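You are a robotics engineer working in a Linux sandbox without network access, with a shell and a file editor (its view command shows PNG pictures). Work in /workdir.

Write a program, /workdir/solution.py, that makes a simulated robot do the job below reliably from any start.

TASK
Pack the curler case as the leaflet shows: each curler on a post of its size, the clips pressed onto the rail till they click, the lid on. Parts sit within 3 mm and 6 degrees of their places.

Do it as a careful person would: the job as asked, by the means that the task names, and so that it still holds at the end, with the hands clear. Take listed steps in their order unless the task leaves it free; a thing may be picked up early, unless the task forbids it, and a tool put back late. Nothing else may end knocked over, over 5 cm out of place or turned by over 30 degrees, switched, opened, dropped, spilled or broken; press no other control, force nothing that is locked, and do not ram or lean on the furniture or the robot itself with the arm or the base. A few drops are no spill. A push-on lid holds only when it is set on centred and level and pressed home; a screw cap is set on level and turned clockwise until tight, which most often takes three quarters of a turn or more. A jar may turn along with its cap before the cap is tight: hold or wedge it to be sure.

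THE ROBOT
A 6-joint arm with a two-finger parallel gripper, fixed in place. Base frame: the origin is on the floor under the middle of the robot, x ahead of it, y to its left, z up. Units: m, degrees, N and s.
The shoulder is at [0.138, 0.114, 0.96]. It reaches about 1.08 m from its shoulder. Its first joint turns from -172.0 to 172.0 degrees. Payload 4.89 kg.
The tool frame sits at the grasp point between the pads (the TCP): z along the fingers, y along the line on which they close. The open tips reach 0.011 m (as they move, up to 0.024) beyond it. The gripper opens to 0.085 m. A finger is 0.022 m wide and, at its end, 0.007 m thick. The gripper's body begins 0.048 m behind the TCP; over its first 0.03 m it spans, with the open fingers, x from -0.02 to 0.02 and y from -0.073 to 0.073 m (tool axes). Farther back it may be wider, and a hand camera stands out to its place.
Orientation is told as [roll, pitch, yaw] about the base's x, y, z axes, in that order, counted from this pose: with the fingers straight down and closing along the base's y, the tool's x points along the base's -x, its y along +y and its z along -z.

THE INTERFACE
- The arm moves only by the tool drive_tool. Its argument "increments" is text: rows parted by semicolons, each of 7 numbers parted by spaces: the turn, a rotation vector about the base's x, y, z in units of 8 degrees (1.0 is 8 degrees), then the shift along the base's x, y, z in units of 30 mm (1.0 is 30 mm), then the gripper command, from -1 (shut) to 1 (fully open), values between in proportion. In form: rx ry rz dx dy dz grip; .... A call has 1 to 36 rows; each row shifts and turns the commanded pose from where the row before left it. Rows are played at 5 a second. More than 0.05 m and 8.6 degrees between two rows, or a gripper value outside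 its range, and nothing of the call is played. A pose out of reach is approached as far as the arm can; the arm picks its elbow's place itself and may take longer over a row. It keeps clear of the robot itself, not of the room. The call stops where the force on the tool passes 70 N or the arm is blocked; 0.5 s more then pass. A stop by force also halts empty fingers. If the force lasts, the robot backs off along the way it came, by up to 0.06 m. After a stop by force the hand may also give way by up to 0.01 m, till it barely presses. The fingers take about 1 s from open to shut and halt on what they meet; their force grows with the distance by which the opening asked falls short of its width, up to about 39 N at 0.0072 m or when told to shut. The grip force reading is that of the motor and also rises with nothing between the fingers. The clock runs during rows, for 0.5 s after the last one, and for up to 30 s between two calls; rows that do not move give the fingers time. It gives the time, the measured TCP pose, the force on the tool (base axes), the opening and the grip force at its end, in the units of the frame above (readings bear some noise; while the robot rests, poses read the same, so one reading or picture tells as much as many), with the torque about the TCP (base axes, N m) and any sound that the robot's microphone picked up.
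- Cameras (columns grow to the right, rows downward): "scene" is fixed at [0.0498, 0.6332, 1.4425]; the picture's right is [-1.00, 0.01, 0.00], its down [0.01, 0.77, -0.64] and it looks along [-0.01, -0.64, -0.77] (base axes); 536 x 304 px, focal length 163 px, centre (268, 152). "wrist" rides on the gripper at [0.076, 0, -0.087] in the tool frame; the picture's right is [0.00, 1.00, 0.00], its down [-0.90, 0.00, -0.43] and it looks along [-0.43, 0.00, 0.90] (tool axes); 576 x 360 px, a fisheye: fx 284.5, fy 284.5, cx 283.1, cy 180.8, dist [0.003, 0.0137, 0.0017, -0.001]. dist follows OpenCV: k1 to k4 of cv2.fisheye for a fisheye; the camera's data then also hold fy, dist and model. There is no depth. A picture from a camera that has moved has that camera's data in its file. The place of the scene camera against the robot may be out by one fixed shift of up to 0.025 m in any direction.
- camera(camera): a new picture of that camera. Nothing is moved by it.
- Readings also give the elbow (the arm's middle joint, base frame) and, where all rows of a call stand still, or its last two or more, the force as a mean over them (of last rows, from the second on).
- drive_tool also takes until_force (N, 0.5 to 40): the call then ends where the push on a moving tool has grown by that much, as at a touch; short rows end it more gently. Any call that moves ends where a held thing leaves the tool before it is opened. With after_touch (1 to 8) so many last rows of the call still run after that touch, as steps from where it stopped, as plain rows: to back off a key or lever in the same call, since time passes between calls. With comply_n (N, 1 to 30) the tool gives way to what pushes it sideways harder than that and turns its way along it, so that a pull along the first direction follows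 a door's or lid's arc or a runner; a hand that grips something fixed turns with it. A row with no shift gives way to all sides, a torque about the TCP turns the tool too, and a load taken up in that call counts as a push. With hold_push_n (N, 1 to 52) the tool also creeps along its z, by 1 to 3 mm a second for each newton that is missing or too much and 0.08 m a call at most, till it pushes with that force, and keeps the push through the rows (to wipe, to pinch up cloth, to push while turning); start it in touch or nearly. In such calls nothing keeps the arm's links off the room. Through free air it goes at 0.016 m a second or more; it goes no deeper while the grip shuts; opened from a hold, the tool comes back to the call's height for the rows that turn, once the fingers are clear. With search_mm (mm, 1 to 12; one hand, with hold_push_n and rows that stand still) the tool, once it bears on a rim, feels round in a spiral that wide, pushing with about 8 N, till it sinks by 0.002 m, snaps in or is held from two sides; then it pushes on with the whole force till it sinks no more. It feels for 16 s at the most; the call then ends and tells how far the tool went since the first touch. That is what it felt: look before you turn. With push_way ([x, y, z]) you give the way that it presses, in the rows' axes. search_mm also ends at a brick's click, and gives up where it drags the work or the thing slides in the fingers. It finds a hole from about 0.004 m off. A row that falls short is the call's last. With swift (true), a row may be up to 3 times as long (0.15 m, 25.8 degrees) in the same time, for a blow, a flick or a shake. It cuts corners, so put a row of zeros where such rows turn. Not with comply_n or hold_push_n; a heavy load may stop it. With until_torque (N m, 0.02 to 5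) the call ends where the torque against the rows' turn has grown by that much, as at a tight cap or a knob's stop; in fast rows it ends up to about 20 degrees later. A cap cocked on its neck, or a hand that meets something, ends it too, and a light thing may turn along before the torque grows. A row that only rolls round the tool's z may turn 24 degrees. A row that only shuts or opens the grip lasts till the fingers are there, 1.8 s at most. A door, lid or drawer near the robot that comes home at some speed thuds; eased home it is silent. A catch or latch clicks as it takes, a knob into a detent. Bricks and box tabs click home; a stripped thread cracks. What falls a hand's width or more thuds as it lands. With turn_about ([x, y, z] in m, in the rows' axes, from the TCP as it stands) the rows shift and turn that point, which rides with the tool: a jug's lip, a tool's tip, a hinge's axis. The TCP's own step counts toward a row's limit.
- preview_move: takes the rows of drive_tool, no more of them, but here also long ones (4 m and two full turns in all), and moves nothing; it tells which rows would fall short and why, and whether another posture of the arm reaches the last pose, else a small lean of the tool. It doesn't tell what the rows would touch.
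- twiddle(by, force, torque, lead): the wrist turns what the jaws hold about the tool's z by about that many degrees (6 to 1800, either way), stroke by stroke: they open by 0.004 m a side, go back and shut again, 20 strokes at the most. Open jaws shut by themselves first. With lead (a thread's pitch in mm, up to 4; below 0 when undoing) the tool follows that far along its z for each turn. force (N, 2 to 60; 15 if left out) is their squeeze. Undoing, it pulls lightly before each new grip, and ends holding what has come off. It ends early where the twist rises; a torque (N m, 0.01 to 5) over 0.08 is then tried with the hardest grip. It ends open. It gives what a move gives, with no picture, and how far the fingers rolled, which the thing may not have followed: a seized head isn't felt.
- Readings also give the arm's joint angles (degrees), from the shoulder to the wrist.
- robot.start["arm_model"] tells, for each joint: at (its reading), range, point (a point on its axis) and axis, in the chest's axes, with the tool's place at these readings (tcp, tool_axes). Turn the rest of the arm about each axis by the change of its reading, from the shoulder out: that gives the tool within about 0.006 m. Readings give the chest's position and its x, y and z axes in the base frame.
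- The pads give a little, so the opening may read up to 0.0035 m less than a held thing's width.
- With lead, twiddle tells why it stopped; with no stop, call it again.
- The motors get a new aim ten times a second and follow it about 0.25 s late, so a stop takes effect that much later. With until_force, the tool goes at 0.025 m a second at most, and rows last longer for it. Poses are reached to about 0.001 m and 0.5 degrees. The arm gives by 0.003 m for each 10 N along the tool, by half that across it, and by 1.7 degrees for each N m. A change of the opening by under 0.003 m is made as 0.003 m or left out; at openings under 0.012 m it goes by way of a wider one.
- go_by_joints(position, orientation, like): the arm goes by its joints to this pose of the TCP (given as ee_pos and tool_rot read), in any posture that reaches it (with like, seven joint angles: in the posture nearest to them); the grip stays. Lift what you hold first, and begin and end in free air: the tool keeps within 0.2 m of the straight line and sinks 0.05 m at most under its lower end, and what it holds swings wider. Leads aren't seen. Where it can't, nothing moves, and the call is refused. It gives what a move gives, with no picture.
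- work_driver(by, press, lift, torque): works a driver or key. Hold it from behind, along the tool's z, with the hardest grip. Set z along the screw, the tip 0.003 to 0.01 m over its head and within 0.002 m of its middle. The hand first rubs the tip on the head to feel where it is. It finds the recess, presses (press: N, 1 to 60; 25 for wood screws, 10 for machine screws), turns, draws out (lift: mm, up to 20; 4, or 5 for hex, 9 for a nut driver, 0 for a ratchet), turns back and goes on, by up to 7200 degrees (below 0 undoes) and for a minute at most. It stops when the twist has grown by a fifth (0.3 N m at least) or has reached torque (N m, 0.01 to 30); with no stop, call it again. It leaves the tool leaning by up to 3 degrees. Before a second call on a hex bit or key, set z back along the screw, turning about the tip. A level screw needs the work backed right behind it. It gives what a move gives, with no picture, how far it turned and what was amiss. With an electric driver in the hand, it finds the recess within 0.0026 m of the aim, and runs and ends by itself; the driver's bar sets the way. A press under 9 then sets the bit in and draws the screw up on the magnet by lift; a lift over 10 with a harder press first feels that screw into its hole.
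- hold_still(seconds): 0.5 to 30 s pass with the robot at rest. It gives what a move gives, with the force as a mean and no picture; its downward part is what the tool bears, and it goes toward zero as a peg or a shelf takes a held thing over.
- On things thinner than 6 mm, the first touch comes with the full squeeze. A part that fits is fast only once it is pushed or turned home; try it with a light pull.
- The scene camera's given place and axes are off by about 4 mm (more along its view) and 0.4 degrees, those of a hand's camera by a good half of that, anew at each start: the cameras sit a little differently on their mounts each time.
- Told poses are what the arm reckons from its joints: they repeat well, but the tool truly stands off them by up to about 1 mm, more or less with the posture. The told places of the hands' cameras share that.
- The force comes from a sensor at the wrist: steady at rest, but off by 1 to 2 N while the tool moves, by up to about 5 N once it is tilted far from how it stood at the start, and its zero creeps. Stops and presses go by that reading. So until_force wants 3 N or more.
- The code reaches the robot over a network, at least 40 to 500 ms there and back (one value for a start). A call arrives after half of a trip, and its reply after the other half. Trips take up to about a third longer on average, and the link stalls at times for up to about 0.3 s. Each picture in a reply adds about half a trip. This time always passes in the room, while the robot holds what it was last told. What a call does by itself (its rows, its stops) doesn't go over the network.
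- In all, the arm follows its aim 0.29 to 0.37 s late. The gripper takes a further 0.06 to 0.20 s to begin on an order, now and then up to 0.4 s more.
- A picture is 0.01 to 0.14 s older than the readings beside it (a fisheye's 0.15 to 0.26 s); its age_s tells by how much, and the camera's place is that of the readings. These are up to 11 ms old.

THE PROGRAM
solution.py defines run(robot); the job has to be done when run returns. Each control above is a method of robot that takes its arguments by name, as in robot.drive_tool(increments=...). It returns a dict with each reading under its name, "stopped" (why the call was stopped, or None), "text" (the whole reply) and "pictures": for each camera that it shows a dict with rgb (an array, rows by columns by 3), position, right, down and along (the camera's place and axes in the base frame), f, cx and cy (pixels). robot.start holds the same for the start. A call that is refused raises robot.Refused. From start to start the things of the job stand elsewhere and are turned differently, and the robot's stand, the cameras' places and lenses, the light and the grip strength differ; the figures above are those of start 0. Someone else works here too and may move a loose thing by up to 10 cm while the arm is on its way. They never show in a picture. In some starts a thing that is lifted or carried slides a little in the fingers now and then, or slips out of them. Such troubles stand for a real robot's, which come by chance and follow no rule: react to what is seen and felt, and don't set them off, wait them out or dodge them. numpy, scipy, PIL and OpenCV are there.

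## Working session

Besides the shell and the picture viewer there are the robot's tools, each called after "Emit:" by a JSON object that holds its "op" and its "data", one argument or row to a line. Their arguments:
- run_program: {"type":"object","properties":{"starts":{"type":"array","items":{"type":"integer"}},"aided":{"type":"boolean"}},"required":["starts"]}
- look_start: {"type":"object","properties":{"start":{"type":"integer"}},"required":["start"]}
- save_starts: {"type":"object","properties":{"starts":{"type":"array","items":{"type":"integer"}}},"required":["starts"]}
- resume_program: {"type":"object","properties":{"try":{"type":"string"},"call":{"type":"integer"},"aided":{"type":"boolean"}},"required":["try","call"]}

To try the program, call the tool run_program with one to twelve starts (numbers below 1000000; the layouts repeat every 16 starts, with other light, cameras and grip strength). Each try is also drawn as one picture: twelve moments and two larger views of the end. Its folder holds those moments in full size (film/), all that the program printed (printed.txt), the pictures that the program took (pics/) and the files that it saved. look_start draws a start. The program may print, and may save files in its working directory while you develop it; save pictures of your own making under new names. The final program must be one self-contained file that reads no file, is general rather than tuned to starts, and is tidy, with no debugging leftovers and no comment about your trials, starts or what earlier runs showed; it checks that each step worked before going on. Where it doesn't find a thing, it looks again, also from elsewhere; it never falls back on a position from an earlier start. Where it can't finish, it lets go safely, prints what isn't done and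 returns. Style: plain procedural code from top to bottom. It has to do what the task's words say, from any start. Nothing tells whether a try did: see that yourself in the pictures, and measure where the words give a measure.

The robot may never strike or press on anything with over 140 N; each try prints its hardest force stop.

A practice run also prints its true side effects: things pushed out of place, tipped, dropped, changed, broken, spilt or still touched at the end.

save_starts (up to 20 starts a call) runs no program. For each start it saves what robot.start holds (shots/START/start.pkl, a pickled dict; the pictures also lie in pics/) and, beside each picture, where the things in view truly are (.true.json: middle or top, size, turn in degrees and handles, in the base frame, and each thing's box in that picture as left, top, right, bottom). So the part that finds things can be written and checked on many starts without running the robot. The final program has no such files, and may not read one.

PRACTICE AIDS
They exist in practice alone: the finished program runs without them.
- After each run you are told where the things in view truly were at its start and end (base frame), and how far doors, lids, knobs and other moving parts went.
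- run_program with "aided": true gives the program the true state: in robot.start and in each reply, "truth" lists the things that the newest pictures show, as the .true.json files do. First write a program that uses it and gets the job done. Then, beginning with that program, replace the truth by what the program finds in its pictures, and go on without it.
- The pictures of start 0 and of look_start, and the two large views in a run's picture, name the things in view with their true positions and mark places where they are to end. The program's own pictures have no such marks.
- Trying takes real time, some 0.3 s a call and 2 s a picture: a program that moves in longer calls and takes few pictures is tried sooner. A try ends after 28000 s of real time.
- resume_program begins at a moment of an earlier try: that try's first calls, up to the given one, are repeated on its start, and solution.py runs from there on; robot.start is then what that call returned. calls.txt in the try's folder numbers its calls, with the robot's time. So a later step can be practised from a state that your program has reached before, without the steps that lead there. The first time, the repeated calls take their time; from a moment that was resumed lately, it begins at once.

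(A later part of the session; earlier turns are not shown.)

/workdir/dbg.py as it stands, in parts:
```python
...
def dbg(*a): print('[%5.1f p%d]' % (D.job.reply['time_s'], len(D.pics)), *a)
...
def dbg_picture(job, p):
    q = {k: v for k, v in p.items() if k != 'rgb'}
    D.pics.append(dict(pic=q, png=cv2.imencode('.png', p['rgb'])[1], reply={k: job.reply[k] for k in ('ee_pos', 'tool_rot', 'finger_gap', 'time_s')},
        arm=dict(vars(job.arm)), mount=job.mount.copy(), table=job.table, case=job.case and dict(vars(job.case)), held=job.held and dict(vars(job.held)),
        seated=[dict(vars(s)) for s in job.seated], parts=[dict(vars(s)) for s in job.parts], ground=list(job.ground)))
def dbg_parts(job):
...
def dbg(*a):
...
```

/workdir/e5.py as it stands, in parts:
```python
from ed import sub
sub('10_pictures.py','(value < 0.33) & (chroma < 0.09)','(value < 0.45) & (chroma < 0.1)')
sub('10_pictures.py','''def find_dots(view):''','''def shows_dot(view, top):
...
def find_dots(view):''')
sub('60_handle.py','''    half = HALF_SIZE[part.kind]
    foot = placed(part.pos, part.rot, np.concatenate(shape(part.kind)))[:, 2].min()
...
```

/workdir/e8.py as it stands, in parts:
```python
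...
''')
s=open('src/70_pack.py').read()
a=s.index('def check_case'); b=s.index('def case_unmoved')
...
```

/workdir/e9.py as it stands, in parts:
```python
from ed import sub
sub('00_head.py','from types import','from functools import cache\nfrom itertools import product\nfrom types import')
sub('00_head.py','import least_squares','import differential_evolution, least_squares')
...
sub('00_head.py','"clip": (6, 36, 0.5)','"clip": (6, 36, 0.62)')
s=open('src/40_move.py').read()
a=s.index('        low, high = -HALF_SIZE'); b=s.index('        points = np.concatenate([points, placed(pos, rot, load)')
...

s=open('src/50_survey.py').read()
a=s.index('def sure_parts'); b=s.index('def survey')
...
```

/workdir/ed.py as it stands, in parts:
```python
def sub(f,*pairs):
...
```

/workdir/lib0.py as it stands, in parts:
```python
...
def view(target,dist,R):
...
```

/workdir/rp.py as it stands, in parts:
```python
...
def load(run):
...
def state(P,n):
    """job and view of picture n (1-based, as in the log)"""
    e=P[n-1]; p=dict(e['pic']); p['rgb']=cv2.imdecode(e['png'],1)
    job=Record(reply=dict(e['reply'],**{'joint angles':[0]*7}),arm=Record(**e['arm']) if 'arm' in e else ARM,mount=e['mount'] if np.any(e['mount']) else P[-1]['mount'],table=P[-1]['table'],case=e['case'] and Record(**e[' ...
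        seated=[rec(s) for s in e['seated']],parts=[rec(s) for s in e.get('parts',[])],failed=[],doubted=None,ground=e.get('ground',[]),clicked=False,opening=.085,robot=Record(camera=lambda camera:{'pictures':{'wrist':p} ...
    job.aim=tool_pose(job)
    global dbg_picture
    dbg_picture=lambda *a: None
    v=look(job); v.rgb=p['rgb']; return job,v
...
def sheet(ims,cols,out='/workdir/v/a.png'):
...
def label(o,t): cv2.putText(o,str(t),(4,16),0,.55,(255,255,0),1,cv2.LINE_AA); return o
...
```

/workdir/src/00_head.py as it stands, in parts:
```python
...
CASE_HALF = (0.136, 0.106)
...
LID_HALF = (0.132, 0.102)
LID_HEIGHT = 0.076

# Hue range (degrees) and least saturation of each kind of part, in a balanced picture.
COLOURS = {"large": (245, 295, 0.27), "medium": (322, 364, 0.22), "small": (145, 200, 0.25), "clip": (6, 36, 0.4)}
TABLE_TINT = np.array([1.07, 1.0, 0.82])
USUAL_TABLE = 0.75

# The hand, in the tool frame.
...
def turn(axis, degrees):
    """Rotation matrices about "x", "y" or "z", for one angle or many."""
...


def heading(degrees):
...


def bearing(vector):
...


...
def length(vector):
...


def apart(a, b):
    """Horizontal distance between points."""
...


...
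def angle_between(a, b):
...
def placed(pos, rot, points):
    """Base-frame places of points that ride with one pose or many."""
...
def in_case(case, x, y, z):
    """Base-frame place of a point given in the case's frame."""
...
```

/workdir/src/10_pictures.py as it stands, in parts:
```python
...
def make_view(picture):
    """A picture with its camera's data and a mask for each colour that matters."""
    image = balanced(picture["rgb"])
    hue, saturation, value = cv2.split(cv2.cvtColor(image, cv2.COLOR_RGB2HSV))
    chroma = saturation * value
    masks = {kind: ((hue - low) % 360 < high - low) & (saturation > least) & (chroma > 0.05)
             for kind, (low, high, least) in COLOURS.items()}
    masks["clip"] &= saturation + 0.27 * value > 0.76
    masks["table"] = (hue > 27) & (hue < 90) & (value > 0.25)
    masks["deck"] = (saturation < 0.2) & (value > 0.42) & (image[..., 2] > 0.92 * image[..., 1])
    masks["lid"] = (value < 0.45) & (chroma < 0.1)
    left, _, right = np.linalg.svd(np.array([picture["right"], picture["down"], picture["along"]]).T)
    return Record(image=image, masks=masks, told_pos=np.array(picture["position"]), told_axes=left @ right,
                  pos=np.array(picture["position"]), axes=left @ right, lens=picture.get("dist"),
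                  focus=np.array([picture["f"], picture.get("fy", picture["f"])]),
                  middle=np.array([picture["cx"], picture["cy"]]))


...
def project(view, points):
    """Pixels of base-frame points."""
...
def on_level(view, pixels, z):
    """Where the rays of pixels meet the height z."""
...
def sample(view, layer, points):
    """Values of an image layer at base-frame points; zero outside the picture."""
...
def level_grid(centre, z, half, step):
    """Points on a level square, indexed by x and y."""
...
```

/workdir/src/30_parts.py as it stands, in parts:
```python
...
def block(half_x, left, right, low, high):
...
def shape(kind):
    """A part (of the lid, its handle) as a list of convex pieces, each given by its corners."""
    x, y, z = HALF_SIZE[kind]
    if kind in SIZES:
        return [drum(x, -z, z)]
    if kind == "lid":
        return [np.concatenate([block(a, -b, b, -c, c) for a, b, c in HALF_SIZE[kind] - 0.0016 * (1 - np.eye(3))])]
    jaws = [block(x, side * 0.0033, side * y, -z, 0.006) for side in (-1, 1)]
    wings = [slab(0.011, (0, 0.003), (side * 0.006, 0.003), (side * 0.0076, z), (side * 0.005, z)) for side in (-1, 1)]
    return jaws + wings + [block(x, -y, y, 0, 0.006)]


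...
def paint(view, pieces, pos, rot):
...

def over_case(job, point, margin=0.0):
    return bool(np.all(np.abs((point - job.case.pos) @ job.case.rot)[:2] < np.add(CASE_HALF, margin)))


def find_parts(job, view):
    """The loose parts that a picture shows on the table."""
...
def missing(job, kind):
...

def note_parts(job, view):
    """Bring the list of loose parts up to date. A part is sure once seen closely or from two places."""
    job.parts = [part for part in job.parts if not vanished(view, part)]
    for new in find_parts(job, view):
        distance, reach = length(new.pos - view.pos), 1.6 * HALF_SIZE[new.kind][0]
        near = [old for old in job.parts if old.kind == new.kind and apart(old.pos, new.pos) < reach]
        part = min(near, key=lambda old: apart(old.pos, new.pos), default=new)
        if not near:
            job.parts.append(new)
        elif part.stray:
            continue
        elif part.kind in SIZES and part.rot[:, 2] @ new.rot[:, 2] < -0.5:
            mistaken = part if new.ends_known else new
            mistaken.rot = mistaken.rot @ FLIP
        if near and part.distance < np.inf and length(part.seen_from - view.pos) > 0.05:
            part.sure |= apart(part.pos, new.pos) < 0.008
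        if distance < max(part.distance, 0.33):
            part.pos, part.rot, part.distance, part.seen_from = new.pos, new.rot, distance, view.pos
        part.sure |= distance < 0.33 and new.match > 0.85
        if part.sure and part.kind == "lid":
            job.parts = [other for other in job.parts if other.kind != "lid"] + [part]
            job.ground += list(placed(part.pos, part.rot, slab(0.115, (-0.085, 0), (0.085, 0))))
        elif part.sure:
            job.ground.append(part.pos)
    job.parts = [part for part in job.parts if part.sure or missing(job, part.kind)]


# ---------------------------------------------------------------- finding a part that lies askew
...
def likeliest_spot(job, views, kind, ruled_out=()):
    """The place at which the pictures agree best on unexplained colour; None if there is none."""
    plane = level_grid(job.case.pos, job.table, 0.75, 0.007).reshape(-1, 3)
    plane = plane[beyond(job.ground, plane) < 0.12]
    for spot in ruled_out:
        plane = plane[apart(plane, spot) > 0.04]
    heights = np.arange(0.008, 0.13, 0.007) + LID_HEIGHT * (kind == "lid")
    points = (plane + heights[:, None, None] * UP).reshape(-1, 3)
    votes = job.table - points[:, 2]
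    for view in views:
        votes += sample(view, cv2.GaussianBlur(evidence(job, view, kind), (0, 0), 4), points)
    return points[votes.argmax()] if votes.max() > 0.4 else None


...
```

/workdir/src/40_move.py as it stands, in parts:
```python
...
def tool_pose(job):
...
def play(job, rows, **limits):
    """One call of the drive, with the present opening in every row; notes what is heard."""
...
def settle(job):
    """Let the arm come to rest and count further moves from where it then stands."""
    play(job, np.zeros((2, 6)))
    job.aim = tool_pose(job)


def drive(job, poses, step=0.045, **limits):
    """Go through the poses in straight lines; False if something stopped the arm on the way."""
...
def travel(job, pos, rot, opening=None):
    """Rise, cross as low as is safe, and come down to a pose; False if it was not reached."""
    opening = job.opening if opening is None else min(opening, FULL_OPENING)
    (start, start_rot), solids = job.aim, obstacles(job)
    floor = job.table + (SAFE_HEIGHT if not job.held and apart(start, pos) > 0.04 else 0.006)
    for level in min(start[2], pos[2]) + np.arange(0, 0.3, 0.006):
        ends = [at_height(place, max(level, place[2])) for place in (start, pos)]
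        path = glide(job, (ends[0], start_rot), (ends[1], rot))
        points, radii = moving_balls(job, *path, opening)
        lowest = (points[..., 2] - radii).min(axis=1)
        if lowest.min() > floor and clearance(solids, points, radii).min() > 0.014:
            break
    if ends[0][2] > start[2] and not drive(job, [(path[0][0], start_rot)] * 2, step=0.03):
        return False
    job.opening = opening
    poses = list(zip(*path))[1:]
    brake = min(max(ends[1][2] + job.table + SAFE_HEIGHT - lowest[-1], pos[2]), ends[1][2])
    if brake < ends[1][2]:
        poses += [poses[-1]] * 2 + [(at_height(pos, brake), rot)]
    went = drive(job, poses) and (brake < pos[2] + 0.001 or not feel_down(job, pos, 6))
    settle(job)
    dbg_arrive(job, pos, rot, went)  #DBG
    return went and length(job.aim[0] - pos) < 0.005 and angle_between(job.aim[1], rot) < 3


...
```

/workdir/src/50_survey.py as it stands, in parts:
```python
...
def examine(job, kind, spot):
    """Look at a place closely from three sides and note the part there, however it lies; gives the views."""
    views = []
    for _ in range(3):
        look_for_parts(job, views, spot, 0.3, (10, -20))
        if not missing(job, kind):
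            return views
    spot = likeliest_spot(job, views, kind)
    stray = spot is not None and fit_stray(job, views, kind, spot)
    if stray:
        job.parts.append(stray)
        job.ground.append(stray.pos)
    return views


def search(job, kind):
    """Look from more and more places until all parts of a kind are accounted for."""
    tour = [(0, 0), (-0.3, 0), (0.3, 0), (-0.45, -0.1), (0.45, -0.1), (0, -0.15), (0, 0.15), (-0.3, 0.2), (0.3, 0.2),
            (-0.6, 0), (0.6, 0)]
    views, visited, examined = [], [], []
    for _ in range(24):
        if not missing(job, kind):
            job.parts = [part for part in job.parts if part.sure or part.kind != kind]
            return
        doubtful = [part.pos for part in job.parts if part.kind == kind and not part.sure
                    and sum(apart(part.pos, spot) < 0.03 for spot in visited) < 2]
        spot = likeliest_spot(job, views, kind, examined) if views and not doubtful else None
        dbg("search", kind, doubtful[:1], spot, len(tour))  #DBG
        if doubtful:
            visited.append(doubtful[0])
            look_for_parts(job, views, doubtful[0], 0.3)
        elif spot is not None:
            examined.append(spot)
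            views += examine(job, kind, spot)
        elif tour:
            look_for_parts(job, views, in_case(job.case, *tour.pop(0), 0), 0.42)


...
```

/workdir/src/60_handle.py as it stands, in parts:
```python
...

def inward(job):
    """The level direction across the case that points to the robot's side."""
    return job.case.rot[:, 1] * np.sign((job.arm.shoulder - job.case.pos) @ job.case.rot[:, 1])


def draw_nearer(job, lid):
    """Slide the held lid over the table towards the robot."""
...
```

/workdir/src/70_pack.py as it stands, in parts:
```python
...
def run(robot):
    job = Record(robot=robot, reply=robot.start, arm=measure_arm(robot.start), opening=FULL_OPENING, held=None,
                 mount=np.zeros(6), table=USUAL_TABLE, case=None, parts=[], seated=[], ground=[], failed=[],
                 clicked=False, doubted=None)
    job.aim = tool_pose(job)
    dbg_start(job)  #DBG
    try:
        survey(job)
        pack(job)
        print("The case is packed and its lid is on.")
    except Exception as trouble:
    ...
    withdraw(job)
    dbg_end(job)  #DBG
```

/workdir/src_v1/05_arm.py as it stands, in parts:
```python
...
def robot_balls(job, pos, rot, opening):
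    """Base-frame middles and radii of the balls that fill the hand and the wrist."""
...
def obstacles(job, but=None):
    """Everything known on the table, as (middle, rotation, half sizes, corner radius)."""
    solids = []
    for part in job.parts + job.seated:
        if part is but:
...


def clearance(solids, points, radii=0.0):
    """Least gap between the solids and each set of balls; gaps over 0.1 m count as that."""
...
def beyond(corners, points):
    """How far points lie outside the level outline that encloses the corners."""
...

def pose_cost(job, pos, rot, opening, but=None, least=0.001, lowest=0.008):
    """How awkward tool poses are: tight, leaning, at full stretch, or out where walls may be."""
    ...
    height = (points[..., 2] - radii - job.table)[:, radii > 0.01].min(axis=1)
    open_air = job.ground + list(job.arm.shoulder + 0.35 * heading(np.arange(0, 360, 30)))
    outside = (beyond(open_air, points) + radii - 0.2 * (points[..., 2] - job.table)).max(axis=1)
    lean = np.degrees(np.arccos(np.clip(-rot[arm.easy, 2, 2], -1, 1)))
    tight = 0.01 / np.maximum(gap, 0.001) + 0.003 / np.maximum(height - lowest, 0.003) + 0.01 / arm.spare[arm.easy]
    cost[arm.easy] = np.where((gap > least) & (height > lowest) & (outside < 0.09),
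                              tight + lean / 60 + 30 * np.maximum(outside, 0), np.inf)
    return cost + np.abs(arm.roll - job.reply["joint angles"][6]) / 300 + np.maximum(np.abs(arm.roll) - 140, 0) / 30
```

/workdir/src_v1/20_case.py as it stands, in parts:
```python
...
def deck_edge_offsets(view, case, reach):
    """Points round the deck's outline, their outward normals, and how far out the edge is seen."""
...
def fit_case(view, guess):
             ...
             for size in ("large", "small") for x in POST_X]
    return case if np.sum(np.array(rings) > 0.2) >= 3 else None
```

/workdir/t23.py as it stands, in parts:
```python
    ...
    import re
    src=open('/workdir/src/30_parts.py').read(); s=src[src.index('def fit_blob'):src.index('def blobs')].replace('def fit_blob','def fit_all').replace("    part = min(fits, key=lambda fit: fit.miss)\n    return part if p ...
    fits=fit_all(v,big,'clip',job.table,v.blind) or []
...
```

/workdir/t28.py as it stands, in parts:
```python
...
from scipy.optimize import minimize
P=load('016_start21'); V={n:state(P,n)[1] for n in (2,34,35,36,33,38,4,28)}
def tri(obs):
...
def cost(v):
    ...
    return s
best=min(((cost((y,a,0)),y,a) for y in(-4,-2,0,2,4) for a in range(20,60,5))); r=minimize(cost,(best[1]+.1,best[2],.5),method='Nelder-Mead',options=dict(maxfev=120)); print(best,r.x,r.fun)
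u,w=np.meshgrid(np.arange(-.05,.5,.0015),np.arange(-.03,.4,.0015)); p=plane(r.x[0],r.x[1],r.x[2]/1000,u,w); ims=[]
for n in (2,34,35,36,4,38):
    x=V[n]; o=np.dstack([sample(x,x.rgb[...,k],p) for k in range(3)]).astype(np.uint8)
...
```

View /workdir/v/a.png

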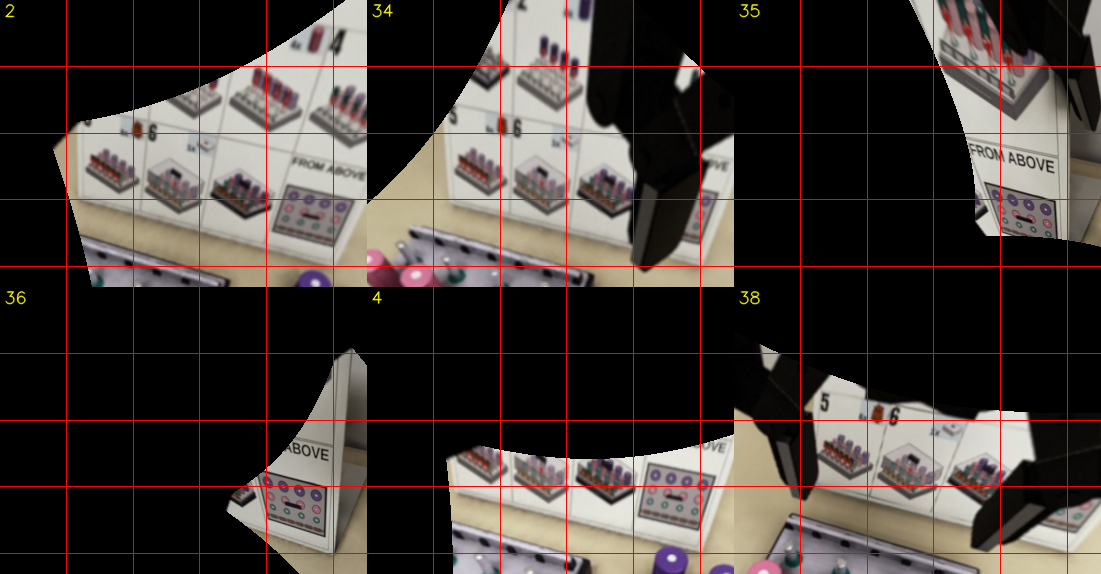

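```bash
cd /workdir && python3 - <<'EOF'
s=open('/workdir/t28.py').read()
a=s.index('best=min'); b=s.index('u,w=np.meshgrid(np.arange(-.05')
s=s[:a]+'''e=on_level(V[34],(542,157),.741); yaw=bearing(e-c)-90; print(e,yaw,length(e-c))
cs=[(cost((yaw,a,0)),a) for a in range(20,66,2)]; print([(a,int(k)) for k,a in cs]); r=Record(x=(yaw,min(cs)[1],0))
'''+s[b:]
s=s.replace("(2,34,35,36,4,38)","(2,34,35,36,1,3)").replace("(2,34,35,36,33,38,4,28)","(2,34,35,36,1,3,4)")
open('/workdir/t28.py','w').write(s)
EOF
python3 t28.py
```

```text
corner [ 0.785 -0.199  0.741]
[0.79  0.236 0.741] -0.7195359098574414 0.435120870628281
[(20, -19968), (22, -19932), (24, -19797), (26, -19722), (28, -19704), (30, -19718), (32, -19669), (34, -19710), (36, -19827), (38, -20018), (40, -20220), (42, -20471), (44, -20690), (46, -21020), (48, -21469), (50, -21921), (52, -22380), (54, -22850), (56, -23283), (58, -23813), (60, -24413), (62, -25052), (64, -25153)]
```

View /workdir/v/a.png

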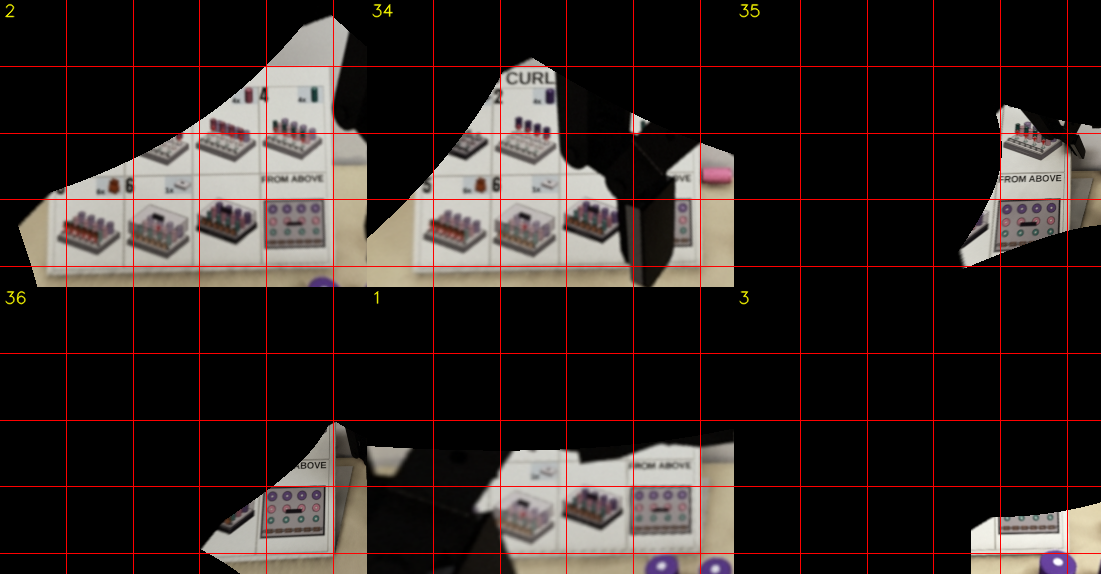

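```bash
cd /workdir && sed -i 's/range(20,66,2)/range(58,80,2)/' t28.py && python3 t28.py | tail -1; grep -E "p(27|28|29|52|53|54|55|56|80|81|82)\]" runs/016_start21/log.txt | cut -c1-150; python3 - <<'EOF'
exec(open('/workdir/rp.py').read().split("if __name__")[0])
P=load('016_start21')
for n in (25,28,32,38):
    e=P[n-1]; job,v=state(P,n); print(n,e['reply'],e['pic']['position'],e['pic'].get('age_s'),np.round(e['pic']['along'],4),np.round(e['pic']['right'],4))
ims=[]
for n in (28,53,55,81):
    job,v=state(P,n); o=v.rgb.copy(); pl,no,of=deck_edge_offsets(v,job.case,.004)
    for p,f in zip(pl,of): cv2.circle(o,np.round(project(v,p)).astype(int).tolist(),1,(0,255,0) if abs(f)<.002 else (255,0,0),-1)
    ims.append(label(o,n))
sheet(ims,2)
EOF
```

```text
[(58, -23813), (60, -24413), (62, -25052), (64, -25153), (66, -24925), (68, -24575), (70, -24036), (72, -23516), (74, -22982), (76, -22342), (78, -21731)]
[258.5 p27] edges 75 75 0.34631118515789455
[265.1 p27] down medium True [0.253 0.192 0.194] [0.2, 0.3, 1.5] 0.0332
[275.8 p28] case (array([588.252,  70.871, 740.936]), np.float64(90.11477211146739))
[284.1 p29] take medium tip lean -30 skew 0 w 0.034 cost 1.93 True [ 501.907 -303.98   770.936] [0. 0. 1.] 
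[284.1 p29] NOTE not taken
[531.1 p52] take small pack lean 0 skew 0 w 0.027 cost 1.06 True [ 530.298 -208.541  770.936] [0. 0. 1.] 
[538.8 p52] grasped 0.0264 40.0 [-0.598 -0.159 -0.351]
[545.5 p53] edges 65 28 -2.0581099822752837
[545.5 p53] NOTE case doubted False
[548.7 p54] case (array([590.586,  72.945, 740.936]), np.float64(90.16109644201224))
[552.2 p55] edges 59 32 -1.1409783093551331
[552.2 p55] NOTE case doubted True
[558.9 p55] down small True [ 0.485  0.261 -0.298] [0.4, -0.1, 1.0] 0.0264
[566.7 p56] case (array([590.642,  72.922, 740.936]), np.float64(90.15771565532118))
[816.4 p80] edges 43 41 -0.29205901471636675
[820.6 p80] down clip True [-0.514 -0.187 15.5  ] [-0.2, 0.3, 0.6] 0.0156
[822.5 p80] down clip True [0.186 0.413 1.4  ] [0.0, 0.6, 1.3] 0.0156
[825.3 p80] press [0.6632, -0.0259, 0.8283] [-1.4, 1.1, 9.8] 0.0156 False
[826.6 p80] press [0.6635, -0.026, 0.8281] [-2.9, 1.7, 18.8] 0.0156 False
[828.0 p80] HEARD ['heard: snap']
[828.0 p80] press [0.6635, -0.0259, 0.8269] [-3.9, 2.9, 25.7] 0.0156 True
[837.1 p81] case None
[840.7 p82] case (array([588.204,  74.818, 740.936]), np.float64(88.90365524813855))
25 {'ee_pos': [0.6057, 0.0725, 0.9656], 'tool_rot': [0.1, -0.2, 0.3], 'finger_gap': 0.0852, 'time_s': 234.9} [0.529 0.073 1.052] 0.215 [ 0.433  0.005 -0.901] [-0.006  1.     0.003]
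28 {'ee_pos': [0.6067, 0.0734, 0.9662], 'tool_rot': [-0.2, -0.4, -0.1], 'finger_gap': 0.0852, 'time_s': 275.8} [0.53  0.075 1.052] 0.213 [ 0.436 -0.002 -0.9  ] [ 0.     1.    -0.002]
32 {'ee_pos': [0.6039, 0.0708, 0.9655], 'tool_rot': [-0.3, -0.1, 0.4], 'finger_gap': 0.0852, 'time_s': 309.2} [0.528 0.072 1.052] 0.226 [ 0.433 -0.001 -0.901] [-0.007  1.    -0.004]
38 {'ee_pos': [0.6062, 0.0723, 0.9658], 'tool_rot': [0.1, 0.2, -0.2], 'finger_gap': 0.0852, 'time_s': 358.8} [0.53  0.074 1.053] 0.225 [ 0.427  0.001 -0.904] [0.003 1.    0.002]
```

View /workdir/v/a.png

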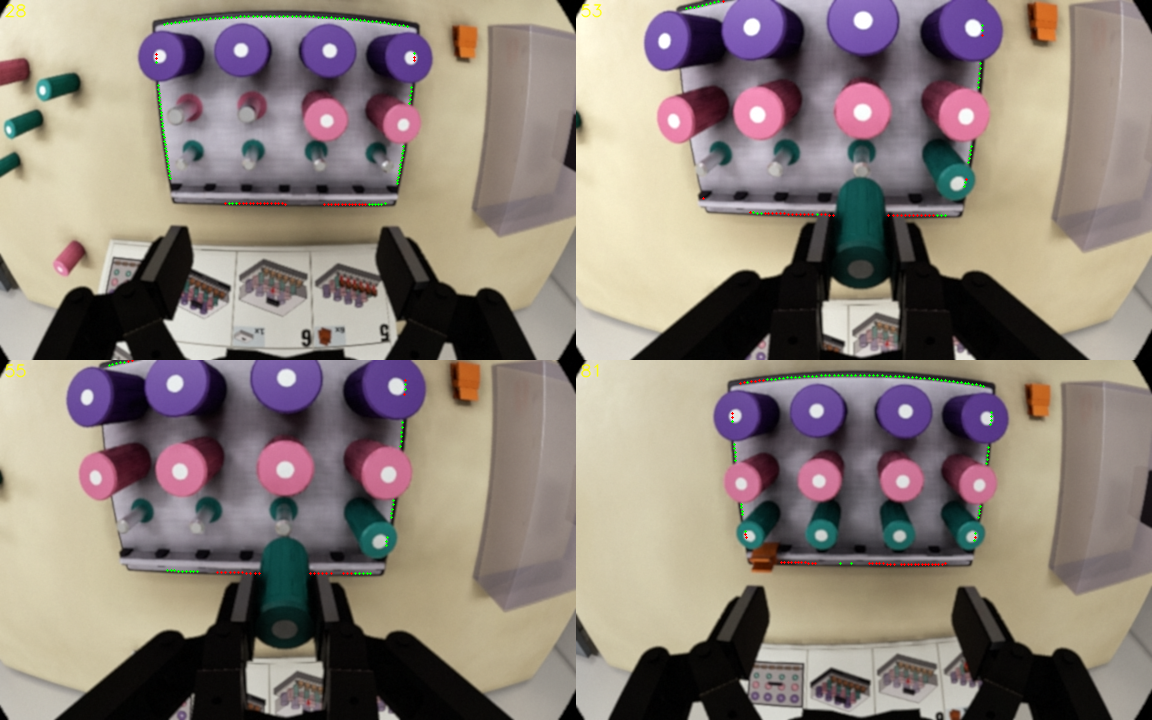

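```bash
cd /workdir && grep -h calibrated runs/016*/log.txt | cut -c1-170; python3 - <<'EOF'
import re,glob,numpy as np
rows=[]
for d in sorted(glob.glob('runs/01[46]*')):
    L=open(d+'/log.txt').read().splitlines(); C=[]
    for i,l in enumerate(L):
        if '] case (array' in l:
            v=[float(x) for x in re.findall(r'-?\d+\.\d*',l.replace('float64',''))]; j=i-1
            while 'ARRIVE' in L[j] or not L[j].startswith('['): j-=1
            C.append((v[1],v[2],v[0]-float(re.findall(r'\d+\.\d',L[j])[0]),int(re.search(r'p(\d+)',l).group(1))))
    C=np.array(C); dev=[]
    for i in range(1,len(C)-1):
        a,b=C[i,:2]-C[i-1,:2],C[i,:2]-C[i+1,:2]
        e=min(np.hypot(*a),np.hypot(*b)); dev.append(e); rows.append((e,C[i,2]))
        if e>.8: print(d[5:],int(C[i,3]),'%.1f dur %.1f'%(e,C[i,2]))
rows=np.array(rows)
for lo,hi in((0,5),(5,6),(6,8),(8,10),(10,99)):
    m=(rows[:,1]>=lo)&(rows[:,1]<hi); print(lo,hi,m.sum(),np.percentile(rows[m,0],[50,90,100]).round(2))
EOF
sed -n '/ 265\./,/ 276\./p' runs/016_start21/calls.txt | cut -c1-150 | head; grep -n " 27[0-9]\.[0-9] s" runs/016_start21/calls.txt | cut -c1-150
```

```text
[ 27.0 p7] calibrated 62 11 [ 1.549  2.019 -1.168 -1.602  1.124  0.053] 0.7395108232077168 0.08857025729204793
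[ 29.5 p7] calibrated 69 11 [ 1.527 -0.187  2.632 -5.163 -0.251  6.975] 0.7404068030953325 0.16290903110676425
[ 31.3 p7] calibrated 68 12 [-1.115 -0.682 -2.076  1.66   1.148 -9.885] 0.7409357328374075 0.06473189549403457
[ 29.6 p7] calibrated 60 11 [ 1.898  2.142 -4.45  -4.145 -1.025  2.441] 0.7400626696034484 0.07896628889970714
014_start12 57 0.8 dur 8.3
014_start12 62 0.8 dur 8.2
016_start21 28 3.3 dur 10.7
0 5 25 [0.17 0.45 0.57]
5 6 70 [0.19 0.35 0.63]
6 8 163 [0.17 0.36 0.65]
8 10 74 [0.17 0.3  0.85]
10 99 6 [0.17 1.74 3.27]
141 265.1 s drive_tool
142 266.4 s drive_tool
143 268.3 s drive_tool
144 269.9 s drive_tool
145 274.4 s drive_tool
146 275.8 s drive_tool
147 276.1 s camera
145:145 274.4 s drive_tool
146:146 275.8 s drive_tool
147:147 276.1 s camera
```

```bash
cd /workdir && python3 - <<'EOF'
from ed import sub
sub('00_head.py','''LID_HEIGHT = 0.076
''','''LID_HEIGHT = 0.076

# The leaflet on its stand, as a slab that leans back from its lower edge.
LEAFLET_HALF = np.array([0.03, 0.22, 0.15])
LEAFLET_LEAN = 26
MAP_HALF, MAP_STEP = 1.3, 0.01
''')
sub('10_pictures.py','masks["table"] = (hue > 27) & (hue < 90) & (value > 0.25)','masks["table"] = (hue > 29) & (hue < 62) & (saturation > 0.15) & (value > 0.25) & ~masks["clip"]')
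sub('05_arm.py','''    solids = []
    for part in job.parts''','''    solids = [(job.leaflet.pos, job.leaflet.rot, LEAFLET_HALF, 0)] if job.leaflet else []
    for part in job.parts''',
'''def pose_cost(job, pos''','''def by_robot(job, corners):
    """An outline's corners together with the open air round the robot."""
    return list(corners) + list(job.arm.shoulder + 0.35 * heading(np.arange(0, 360, 30)))


def overhang(job, points, radii):
    """How far each set of balls comes past the table's side and back edges, where a wall may stand."""
    if job.outline is None:
        return np.zeros(len(points))
    return np.maximum((beyond(by_robot(job, job.outline), points) + radii).max(axis=-1) + 0.01, 0)


def pose_cost(job, pos''',
'''    open_air = job.ground + list(job.arm.shoulder + 0.35 * heading(np.arange(0, 360, 30)))
    outside = (beyond(open_air, points) + radii - 0.2 * (points[..., 2] - job.table)).max(axis=1)
''','''    outside = (beyond(by_robot(job, job.ground), points) + radii - 0.2 * (points[..., 2] - job.table)).max(axis=1)
''',
'''    cost[arm.easy] = np.where((gap > least) & (height > lowest) & (outside < 0.09),
                              tight + lean / 60 + 30 * np.maximum(outside, 0), np.inf)''',
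'''    exposed = 30 * np.maximum(outside, 0) + 200 * overhang(job, points, radii)
    cost[arm.easy] = np.where((gap > least) & (height > lowest) & (outside < 0.09), tight + lean / 60 + exposed, np.inf)''')
sub('20_case.py','''    return case if np.sum(np.array(rings) > 0.2) >= 3 else None
''','''    return case if np.sum(np.array(rings) > 0.2) >= 3 else None


def over_case(job, point, margin=0.0):
    return bool(np.all(np.abs((point - job.case.pos) @ job.case.rot)[:2] < np.add(CASE_HALF, margin)))


def inward(job):
    """The level direction across the case that points to the robot's side."""
    return job.case.rot[:, 1] * np.sign((job.arm.shoulder - job.case.pos) @ job.case.rot[:, 1])


# ---------------------------------------------------------------- the table's outline and the leaflet

def find_leaflet(job, cells):
    """Pose of the leaflet: a patch of its width that hides the table, with bare table before and beside it."""
    job.leaflet = None
    unexplained = (beyond(job.outline, cells) < 0) & (clearance(obstacles(job), cells[..., None, :]) > 0.01)
    marks = np.where(job.bare, -1, unexplained).astype(np.float32)
    pattern = np.pad(np.ones((14, round(2 * LEAFLET_HALF[1] / MAP_STEP) - 1)), ((3, 0), (3, 3)), constant_values=-1)
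    best, leaflet = 0.5 * pattern.size, None
    for rot in turn("z", bearing(-inward(job)) + np.arange(-36, 37, 2)):
        grid = placed(job.case.pos, rot, level_grid((0.35, 0), 0, 0.55, MAP_STEP))
        values = ndimage.map_coordinates(marks, (grid - cells[0, 0]).transpose(2, 0, 1)[:2] / MAP_STEP, order=1)
        score = cv2.filter2D(values, -1, pattern, anchor=(pattern.shape[1] // 2, 3), borderType=cv2.BORDER_CONSTANT)
        if score.max() > best:
            best, tilted = score.max(), rot @ turn("y", LEAFLET_LEAN)
            edge = grid.reshape(-1, 3)[score.argmax()] - rot[:, 0] * MAP_STEP / 2
            leaflet = Record(pos=edge + tilted @ (LEAFLET_HALF * (1, 0, 1)), rot=tilted)
            leaflet.score, leaflet.edge = best / pattern.size, edge  #DBG
    return leaflet


def note_table(job, view):
    """Add the bare table top that a picture shows to the map, from which its outline and the leaflet follow."""
    cells = level_grid(job.arm.shoulder, job.table, MAP_HALF, MAP_STEP)
    bare = ndimage.binary_opening(view.masks["table"] & ~view.blind, iterations=2)
    job.bare = job.bare | (sample(view, bare, cells) > 0.5)
    patches, count = ndimage.label(ndimage.binary_opening(job.bare, iterations=2))
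    if count:
        top = cells[patches == np.bincount(patches[patches > 0]).argmax()]
        job.outline = top[ConvexHull(top[:, :2]).vertices]
        job.leaflet = find_leaflet(job, cells)
''')
sub('30_parts.py','''def over_case(job, point, margin=0.0):
    return bool(np.all(np.abs((point - job.case.pos) @ job.case.rot)[:2] < np.add(CASE_HALF, margin)))


''','',
'''    job.parts = [part for part in job.parts if part.sure or missing(job, part.kind)]
''','''    job.parts = [part for part in job.parts if part.sure or missing(job, part.kind)]
    note_table(job, view)
''',
'''    if kind == "lid":
        handles''','''    if job.leaflet:
        x, y, z = LEAFLET_HALF
        own |= paint(view, [block(x, -y, y, -z, z)], job.leaflet.pos, job.leaflet.rot)
    if kind == "lid":
        handles''',
'''    plane = level_grid(job.case.pos, job.table, 0.75, 0.007).reshape(-1, 3)
    plane = plane[beyond(job.ground, plane) < 0.12]
''','''    plane = level_grid(job.case.pos, job.table, 0.8, 0.007).reshape(-1, 3)
    plane = plane[beyond(job.outline, plane) < 0]
''')
sub('60_handle.py','''def inward(job):
    """The level direction across the case that points to the robot's side."""
    return job.case.rot[:, 1] * np.sign((job.arm.shoulder - job.case.pos) @ job.case.rot[:, 1])


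''','')
sub('70_pack.py','''clicked=False, doubted=None)''','''bare=False, outline=None, leaflet=None, clicked=False, doubted=None)''')
sub('40_move.py','''    play(job, np.zeros((2, 6)))
    job.aim = tool_pose(job)
''','''    for _ in range(4):
        pos, rot = tool_pose(job)
        play(job, np.zeros((2, 6)))
        job.aim = tool_pose(job)
        if length(job.aim[0] - pos) < 0.002 and angle_between(job.aim[1], rot) < 1:
            break
        dbg("settling", length(job.aim[0] - pos) * 1000, angle_between(job.aim[1], rot))  #DBG
''',
'''    for _ in range(3):
        lacking''','''    radius = apart(pos, job.arm.shoulder)
    pos += np.maximum(min(radius[0], radius[-1], 0.36) - radius, 0)[:, None] * heading(bearing(pos - job.arm.shoulder))
    for _ in range(3):
        lacking''',
'''    went = drive(job, poses) and''','''    by_feel = dict(until_force=10) if overhang(job, points, radii).any() else {}
    if by_feel: dbg("by feel", overhang(job, points, radii).max())  #DBG
    went = drive(job, poses, **by_feel) and''',
'''"""Rise, cross as low as is safe, and come down to a pose; False if it was not reached."""''','''"""Rise, cross as low as is safe (by feel where a wall may be), and come down to a pose; False if not reached."""''')
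sub('50_survey.py','''    tour = [(0, 0), (-0.3, 0), (0.3, 0), (-0.45, -0.1), (0.45, -0.1), (0, -0.15), (0, 0.15), (-0.3, 0.2), (0.3, 0.2),
            (-0.6, 0), (0.6, 0)]
''','''    stops = [(0, 0), (0, -0.3), (0, 0.3), (0.1, -0.45), (0.1, 0.45), (0.15, 0), (-0.15, 0), (-0.25, -0.35),
             (-0.25, 0.35), (0, -0.6), (0, 0.6)]
    tour = [job.case.pos + front * inward(job) + aside * job.case.rot[:, 0] for front, aside in stops]
''','in_case(job.case, *tour.pop(0), 0), 0.42)','tour.pop(0), 0.42)')
s=open('rp.py').read().replace("failed=[],doubted=None,","failed=[],doubted=None,bare=e.get('bare',False),outline=e.get('outline'),leaflet=e.get('leaflet') and Record(**e['leaflet']),")
open('rp.py','w').write(s)
s=open('dbg.py').read().replace("ground=list(job.ground)))","ground=list(job.ground),\n        outline=job.outline, leaflet=job.leaflet and dict(vars(job.leaflet))))")
open('dbg.py','w').write(s)
EOF
./build.sh; cat > t27.py <<'EOF'
exec(open('/workdir/rp.py').read().split("if __name__")[0])
np.set_printoptions(linewidth=200, precision=3, suppress=True)
runs={0:'016_start16',3:'016_start19',5:'016_start21',11:'011_start11'}
for s in (1,2,4,6,7,8,9,10,12,13,14,15): runs[s]=f'014_start{s}'
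ims=[]
for s in sorted(runs):
    P=load(runs[s]); n0=next(i for i,e in enumerate(P) if e['case']); job,_=state(P,n0+1); job.parts=[]; job.ground=list(P[n0]['ground'])
    t0=time.time(); H=[]
    for n in range(1,n0+1): note_parts(job,state(P,n)[1])
    L0=job.leaflet; out0=job.outline
    # least gap of the recorded poses to the leaflet and the outline
    n1=next(i for i,e in enumerate(P) if e['held'])
    for n in range(n0+1,n1+1): note_parts(job,state(P,n)[1])
    L=job.leaflet; dt=(time.time()-t0)/n1
    gaps=[];ov=[]
    for n,e in enumerate(P[:-1],1):
        j=Record(**vars(job)); j.reply=e['reply']; pos,rot=tool_pose(j); pts,r=robot_balls(j,pos[None],rot[None],e['reply']['finger_gap'])
        gaps.append(clearance([(L.pos,L.rot,LEAFLET_HALF,0)],pts,r)[0] if L else 1); ov.append(overhang(j,pts,r)[0])
    j=Record(**vars(job)); j.bare=False
    for n in range(len(P)-45,len(P)-3,2):
        if not P[n-1]['held']: note_table(j,state(P,n)[1])
    E=j.leaflet
    print(s,*[(l.edge[:2],int(bearing(l.rot[:,0])),round(float(l.score),2)) if l else None for l in (L0,L,E)],'gap %.3f at %d'%(min(gaps),np.argmin(gaps)+1),'over %.3f at %d (%d)'%(max(ov),np.argmax(ov)+1,np.sum(np.array(ov)>0)),'%.2fs'%dt)
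    o=np.dstack([job.bare*0,job.bare*150,job.bare*0]).astype(np.uint8); o=cv2.resize(o,None,fx=2,fy=2,interpolation=0); c0=job.arm.shoulder-MAP_HALF
    def px(p): return (int((p[1]-c0[1])/.005),int((p[0]-c0[0])/.005))
    for q in job.parts: cv2.circle(o,px(q.pos),3,(255,255,255),-1)
    for ol,col in((out0,(255,0,255)),(job.outline,(255,255,0))): cv2.polylines(o,[np.array([px(p) for p in ol])],True,col)
    if L: cv2.polylines(o,[np.array([px(L.pos+L.rot@(LEAFLET_HALF*(-1,a,b))) for a,b in((1,1),(1,-1),(-1,-1),(-1,1))])],True,(255,0,0),2)
    cy=px(job.case.pos)[0]; o=np.pad(o,((0,0),(200,200),(0,0)))[250:521,cy+200-170:cy+200+170]
    ims.append(label(o[::-1,::-1].copy(),s))
sheet(ims,4)
EOF
python3 t27.py
```

```text
1598 solution.py
0 (array([0.795, 0.405]), 45, 0.58) (array([0.787, 0.412]), 45, 0.79) None gap 0.094 at 21 over 0.000 at 1 (0) 0.44s
1 (array([ 0.619, -0.789]), -48, 0.8) (array([ 0.619, -0.789]), -48, 0.9) (array([ 0.775, -0.664]), -50, 0.54) gap 0.089 at 18 over 0.000 at 1 (0) 0.50s
2 (array([0.803, 0.412]), -1, 0.87) (array([0.803, 0.412]), -1, 0.87) (array([0.8  , 0.383]), -3, 0.78) gap 0.100 at 1 over 0.000 at 1 (0) 0.42s
3 (array([0.868, 0.369]), 1, 0.85) (array([0.868, 0.369]), 1, 0.9) (array([0.866, 0.359]), 0, 0.71) gap 0.100 at 1 over 0.000 at 1 (0) 0.53s
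4 (array([0.806, 0.429]), 0, 0.83) (array([0.807, 0.439]), 0, 0.75) None gap 0.097 at 27 over 0.000 at 1 (0) 0.48s
5 (array([0.786, 0.023]), 0, 0.87) (array([0.786, 0.023]), 0, 0.93) (array([0.866, 0.093]), 1, 0.65) gap -0.033 at 40 over 0.000 at 1 (0) 0.49s
6 (array([0.874, 0.52 ]), 0, 0.57) (array([0.884, 0.52 ]), 0, 0.76) (array([0.884, 0.51 ]), 0, 0.65) gap 0.042 at 20 over 0.000 at 1 (0) 0.47s
7 (array([0.909, 0.423]), -2, 0.87) (array([0.909, 0.423]), -2, 0.95) (array([0.909, 0.413]), -2, 0.87) gap 0.075 at 47 over 0.000 at 1 (0) 0.41s
8 (array([0.835, 0.359]), 6, 0.86) (array([0.836, 0.349]), 6, 0.77) (array([0.844, 0.279]), 6, 0.77) gap 0.046 at 36 over 0.000 at 1 (0) 0.52s
9 (array([0.984, 0.076]), 8, 0.71) (array([0.983, 0.077]), 6, 0.85) None gap 0.076 at 22 over 0.000 at 1 (0) 0.41s
10 (array([0.952, 0.349]), -4, 0.87) (array([0.952, 0.349]), -4, 0.87) (array([0.942, 0.351]), -6, 0.82) gap 0.080 at 32 over 0.000 at 1 (0) 0.40s
11 (array([0.846, 0.536]), -1, 0.8) (array([0.849, 0.536]), -3, 0.76) (array([0.849, 0.536]), -3, 0.85) gap 0.100 at 1 over 0.000 at 1 (0) 0.49s
12 (array([0.857, 0.46 ]), 0, 0.88) (array([0.857, 0.46 ]), 0, 0.89) (array([0.864, 0.448]), -4, 0.83) gap 0.098 at 21 over 0.000 at 1 (0) 0.52s
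13 (array([0.896, 0.474]), 1, 0.86) (array([0.896, 0.484]), 1, 0.87) (array([0.896, 0.474]), 1, 0.75) gap 0.092 at 31 over 0.000 at 1 (0) 0.52s
14 (array([0.827, 0.327]), 4, 0.85) (array([0.836, 0.329]), 2, 0.92) None gap 0.042 at 54 over 0.000 at 1 (0) 0.42s
15 (array([0.925, 0.116]), -4, 0.85) (array([0.924, 0.106]), -4, 0.87) (array([0.924, 0.106]), -4, 0.82) gap 0.074 at 49 over 0.000 at 1 (0) 0.50s
```

View /workdir/v/a.png

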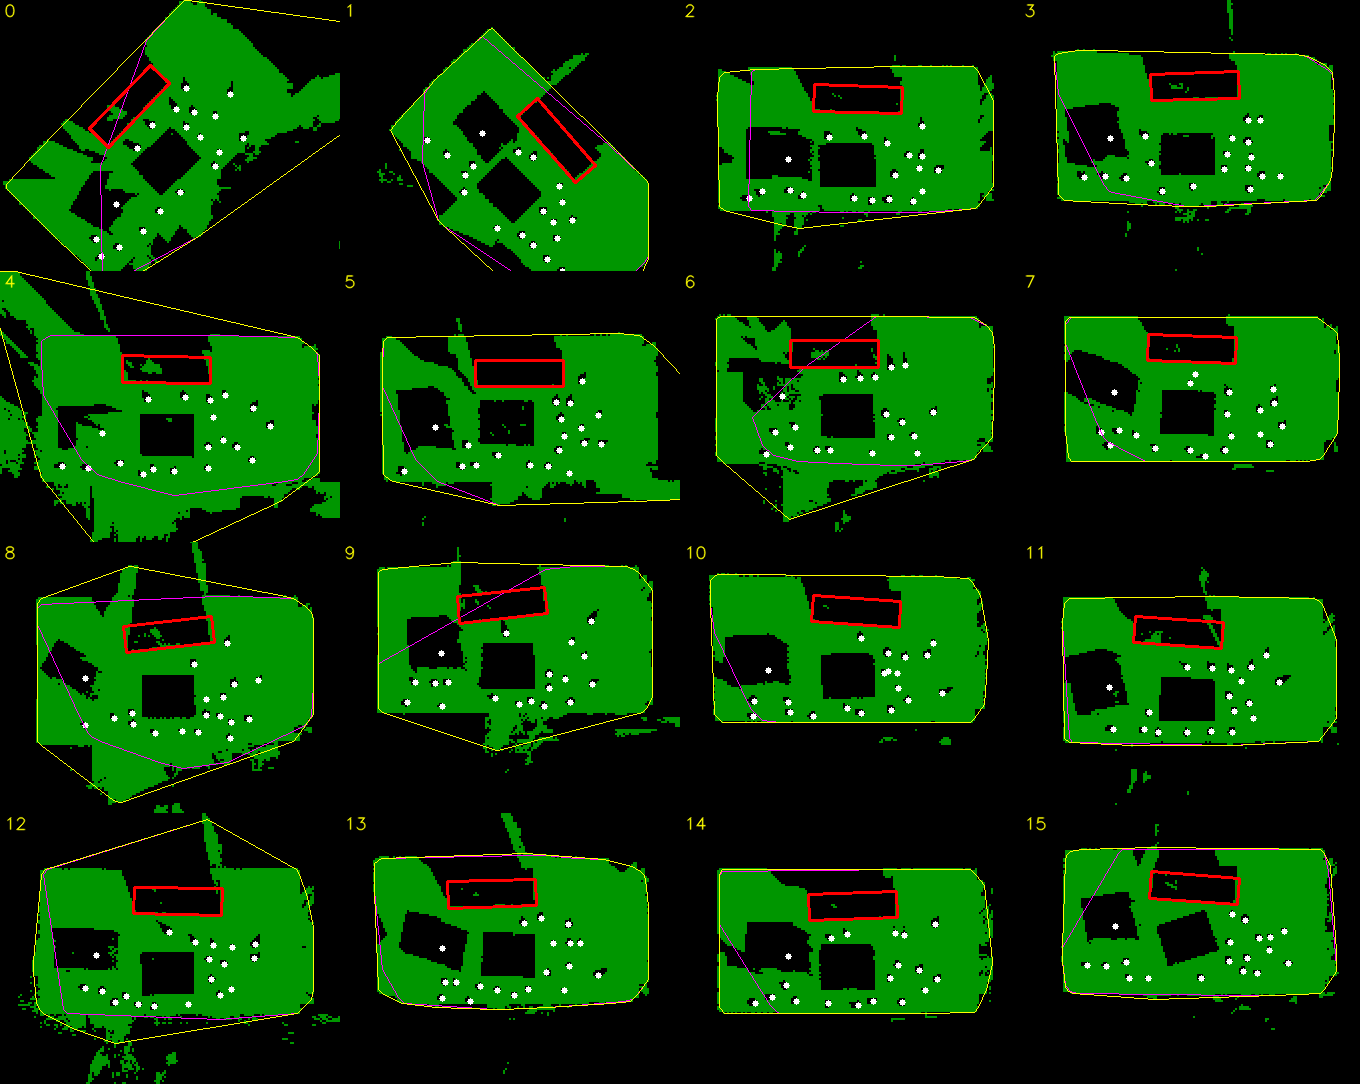

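```bash
cd /workdir && python3 - <<'EOF'
from ed import sub
sub('20_case.py','''def find_leaflet(job, cells):''','''def find_leaflet(job, cells, bare):''',
'marks = np.where(job.bare, -1,','marks = np.where(bare, -1,',
'''    """Add the bare table top that a picture shows to the map, from which its outline and the leaflet follow."""''',
'''    """Let a picture vote on where the table top is bare; its outline and the leaflet follow from the votes."""''',
'''    bare = ndimage.binary_opening(view.masks["table"] & ~view.blind, iterations=2)
    job.bare = job.bare | (sample(view, bare, cells) > 0.5)
    patches, count = ndimage.label(ndimage.binary_opening(job.bare, iterations=2))
''','''    wood = ndimage.binary_opening(view.masks["table"] & (view.image[..., 1] > 0.4), iterations=2)
    job.votes = job.votes + sample(view, np.where(wood, 1, -0.35) * ~view.blind, cells)
    patches, count = ndimage.label(ndimage.binary_opening(job.votes > 0, iterations=3))
''','find_leaflet(job, cells)\n','find_leaflet(job, cells, job.votes > 0)\n')
sub('30_parts.py','''    note_table(job, view)
''','')
sub('50_survey.py','''        note_parts(job, view)
        views.append(view)''','''        note_parts(job, view)
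        note_table(job, view)
        views.append(view)''','''        note_parts(job, view)
    dbg_parts''','''        note_parts(job, view)
        note_table(job, view)
    dbg_parts''')
sub('70_pack.py','bare=False,','votes=0,')
s=open('rp.py').read().replace("bare=e.get('bare',False)","votes=e.get('votes',0)"); open('rp.py','w').write(s)
s=open('t27.py').read().replace("note_parts(job,state(P,n)[1])","v=state(P,n)[1]; note_parts(job,v); note_table(job,v)").replace("job.bare","(job.votes>0)").replace("range(n0+1,n1+1)","range(n0+1,n1)")
a=s.index("    j=Record(**vars(job)); j.bare"); b=s.index("    print(s,"); s=s[:a]+s[b:].replace("(L0,L,E)","(L0,L)")
open('t27.py','w').write(s)
EOF
./build.sh;python3 t27.py
```

```text
1599 solution.py
0 (array([0.802, 0.398]), 45, 0.61) (array([0.787, 0.412]), 45, 0.84) gap 0.094 at 21 over 0.000 at 1 (0) 0.40s
1 None (array([ 0.619, -0.789]), -48, 0.92) gap 0.089 at 18 over 0.000 at 1 (0) 0.46s
2 (array([0.802, 0.413]), -3, 0.89) (array([0.802, 0.413]), -3, 0.89) gap 0.100 at 44 over 0.000 at 1 (0) 0.35s
3 (array([0.859, 0.369]), 3, 0.89) (array([0.858, 0.369]), 1, 0.91) gap 0.100 at 1 over 0.000 at 1 (0) 0.47s
4 (array([0.806, 0.418]), 1, 0.86) (array([0.806, 0.418]), 1, 0.93) gap 0.097 at 24 over 0.000 at 1 (0) 0.44s
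5 (array([0.786, 0.013]), 0, 0.63) (array([0.786, 0.023]), 0, 0.74) gap -0.033 at 40 over 0.024 at 118 (5) 0.42s
6 None (array([0.874, 0.51 ]), 0, 0.77) gap 0.029 at 20 over 0.000 at 1 (0) 0.42s
7 (array([0.909, 0.423]), -2, 0.88) (array([0.909, 0.423]), -2, 0.96) gap 0.075 at 47 over 0.000 at 1 (0) 0.37s
8 (array([0.835, 0.359]), 6, 0.86) (array([0.836, 0.349]), 6, 0.93) gap 0.046 at 36 over 0.000 at 1 (0) 0.50s
9 None None gap 1.000 at 1 over 0.415 at 69 (112) 0.39s
10 (array([0.942, 0.339]), -2, 0.86) (array([0.942, 0.35 ]), -4, 0.87) gap 0.071 at 32 over 0.000 at 1 (0) 0.38s
11 (array([0.846, 0.536]), -1, 0.87) (array([0.846, 0.536]), -1, 0.88) gap 0.100 at 1 over 0.000 at 1 (0) 0.51s
12 (array([0.857, 0.46 ]), 0, 0.87) (array([0.857, 0.46 ]), 0, 0.88) gap 0.098 at 21 over 0.000 at 1 (0) 0.50s
13 None (array([0.896, 0.474]), 1, 0.87) gap 0.092 at 31 over 0.000 at 1 (0) 0.49s
14 None None gap 1.000 at 1 over 0.436 at 48 (62) 0.40s
15 (array([0.925, 0.116]), -4, 0.82) (array([0.915, 0.117]), -4, 0.88) gap 0.065 at 49 over 0.000 at 1 (0) 0.47s
```

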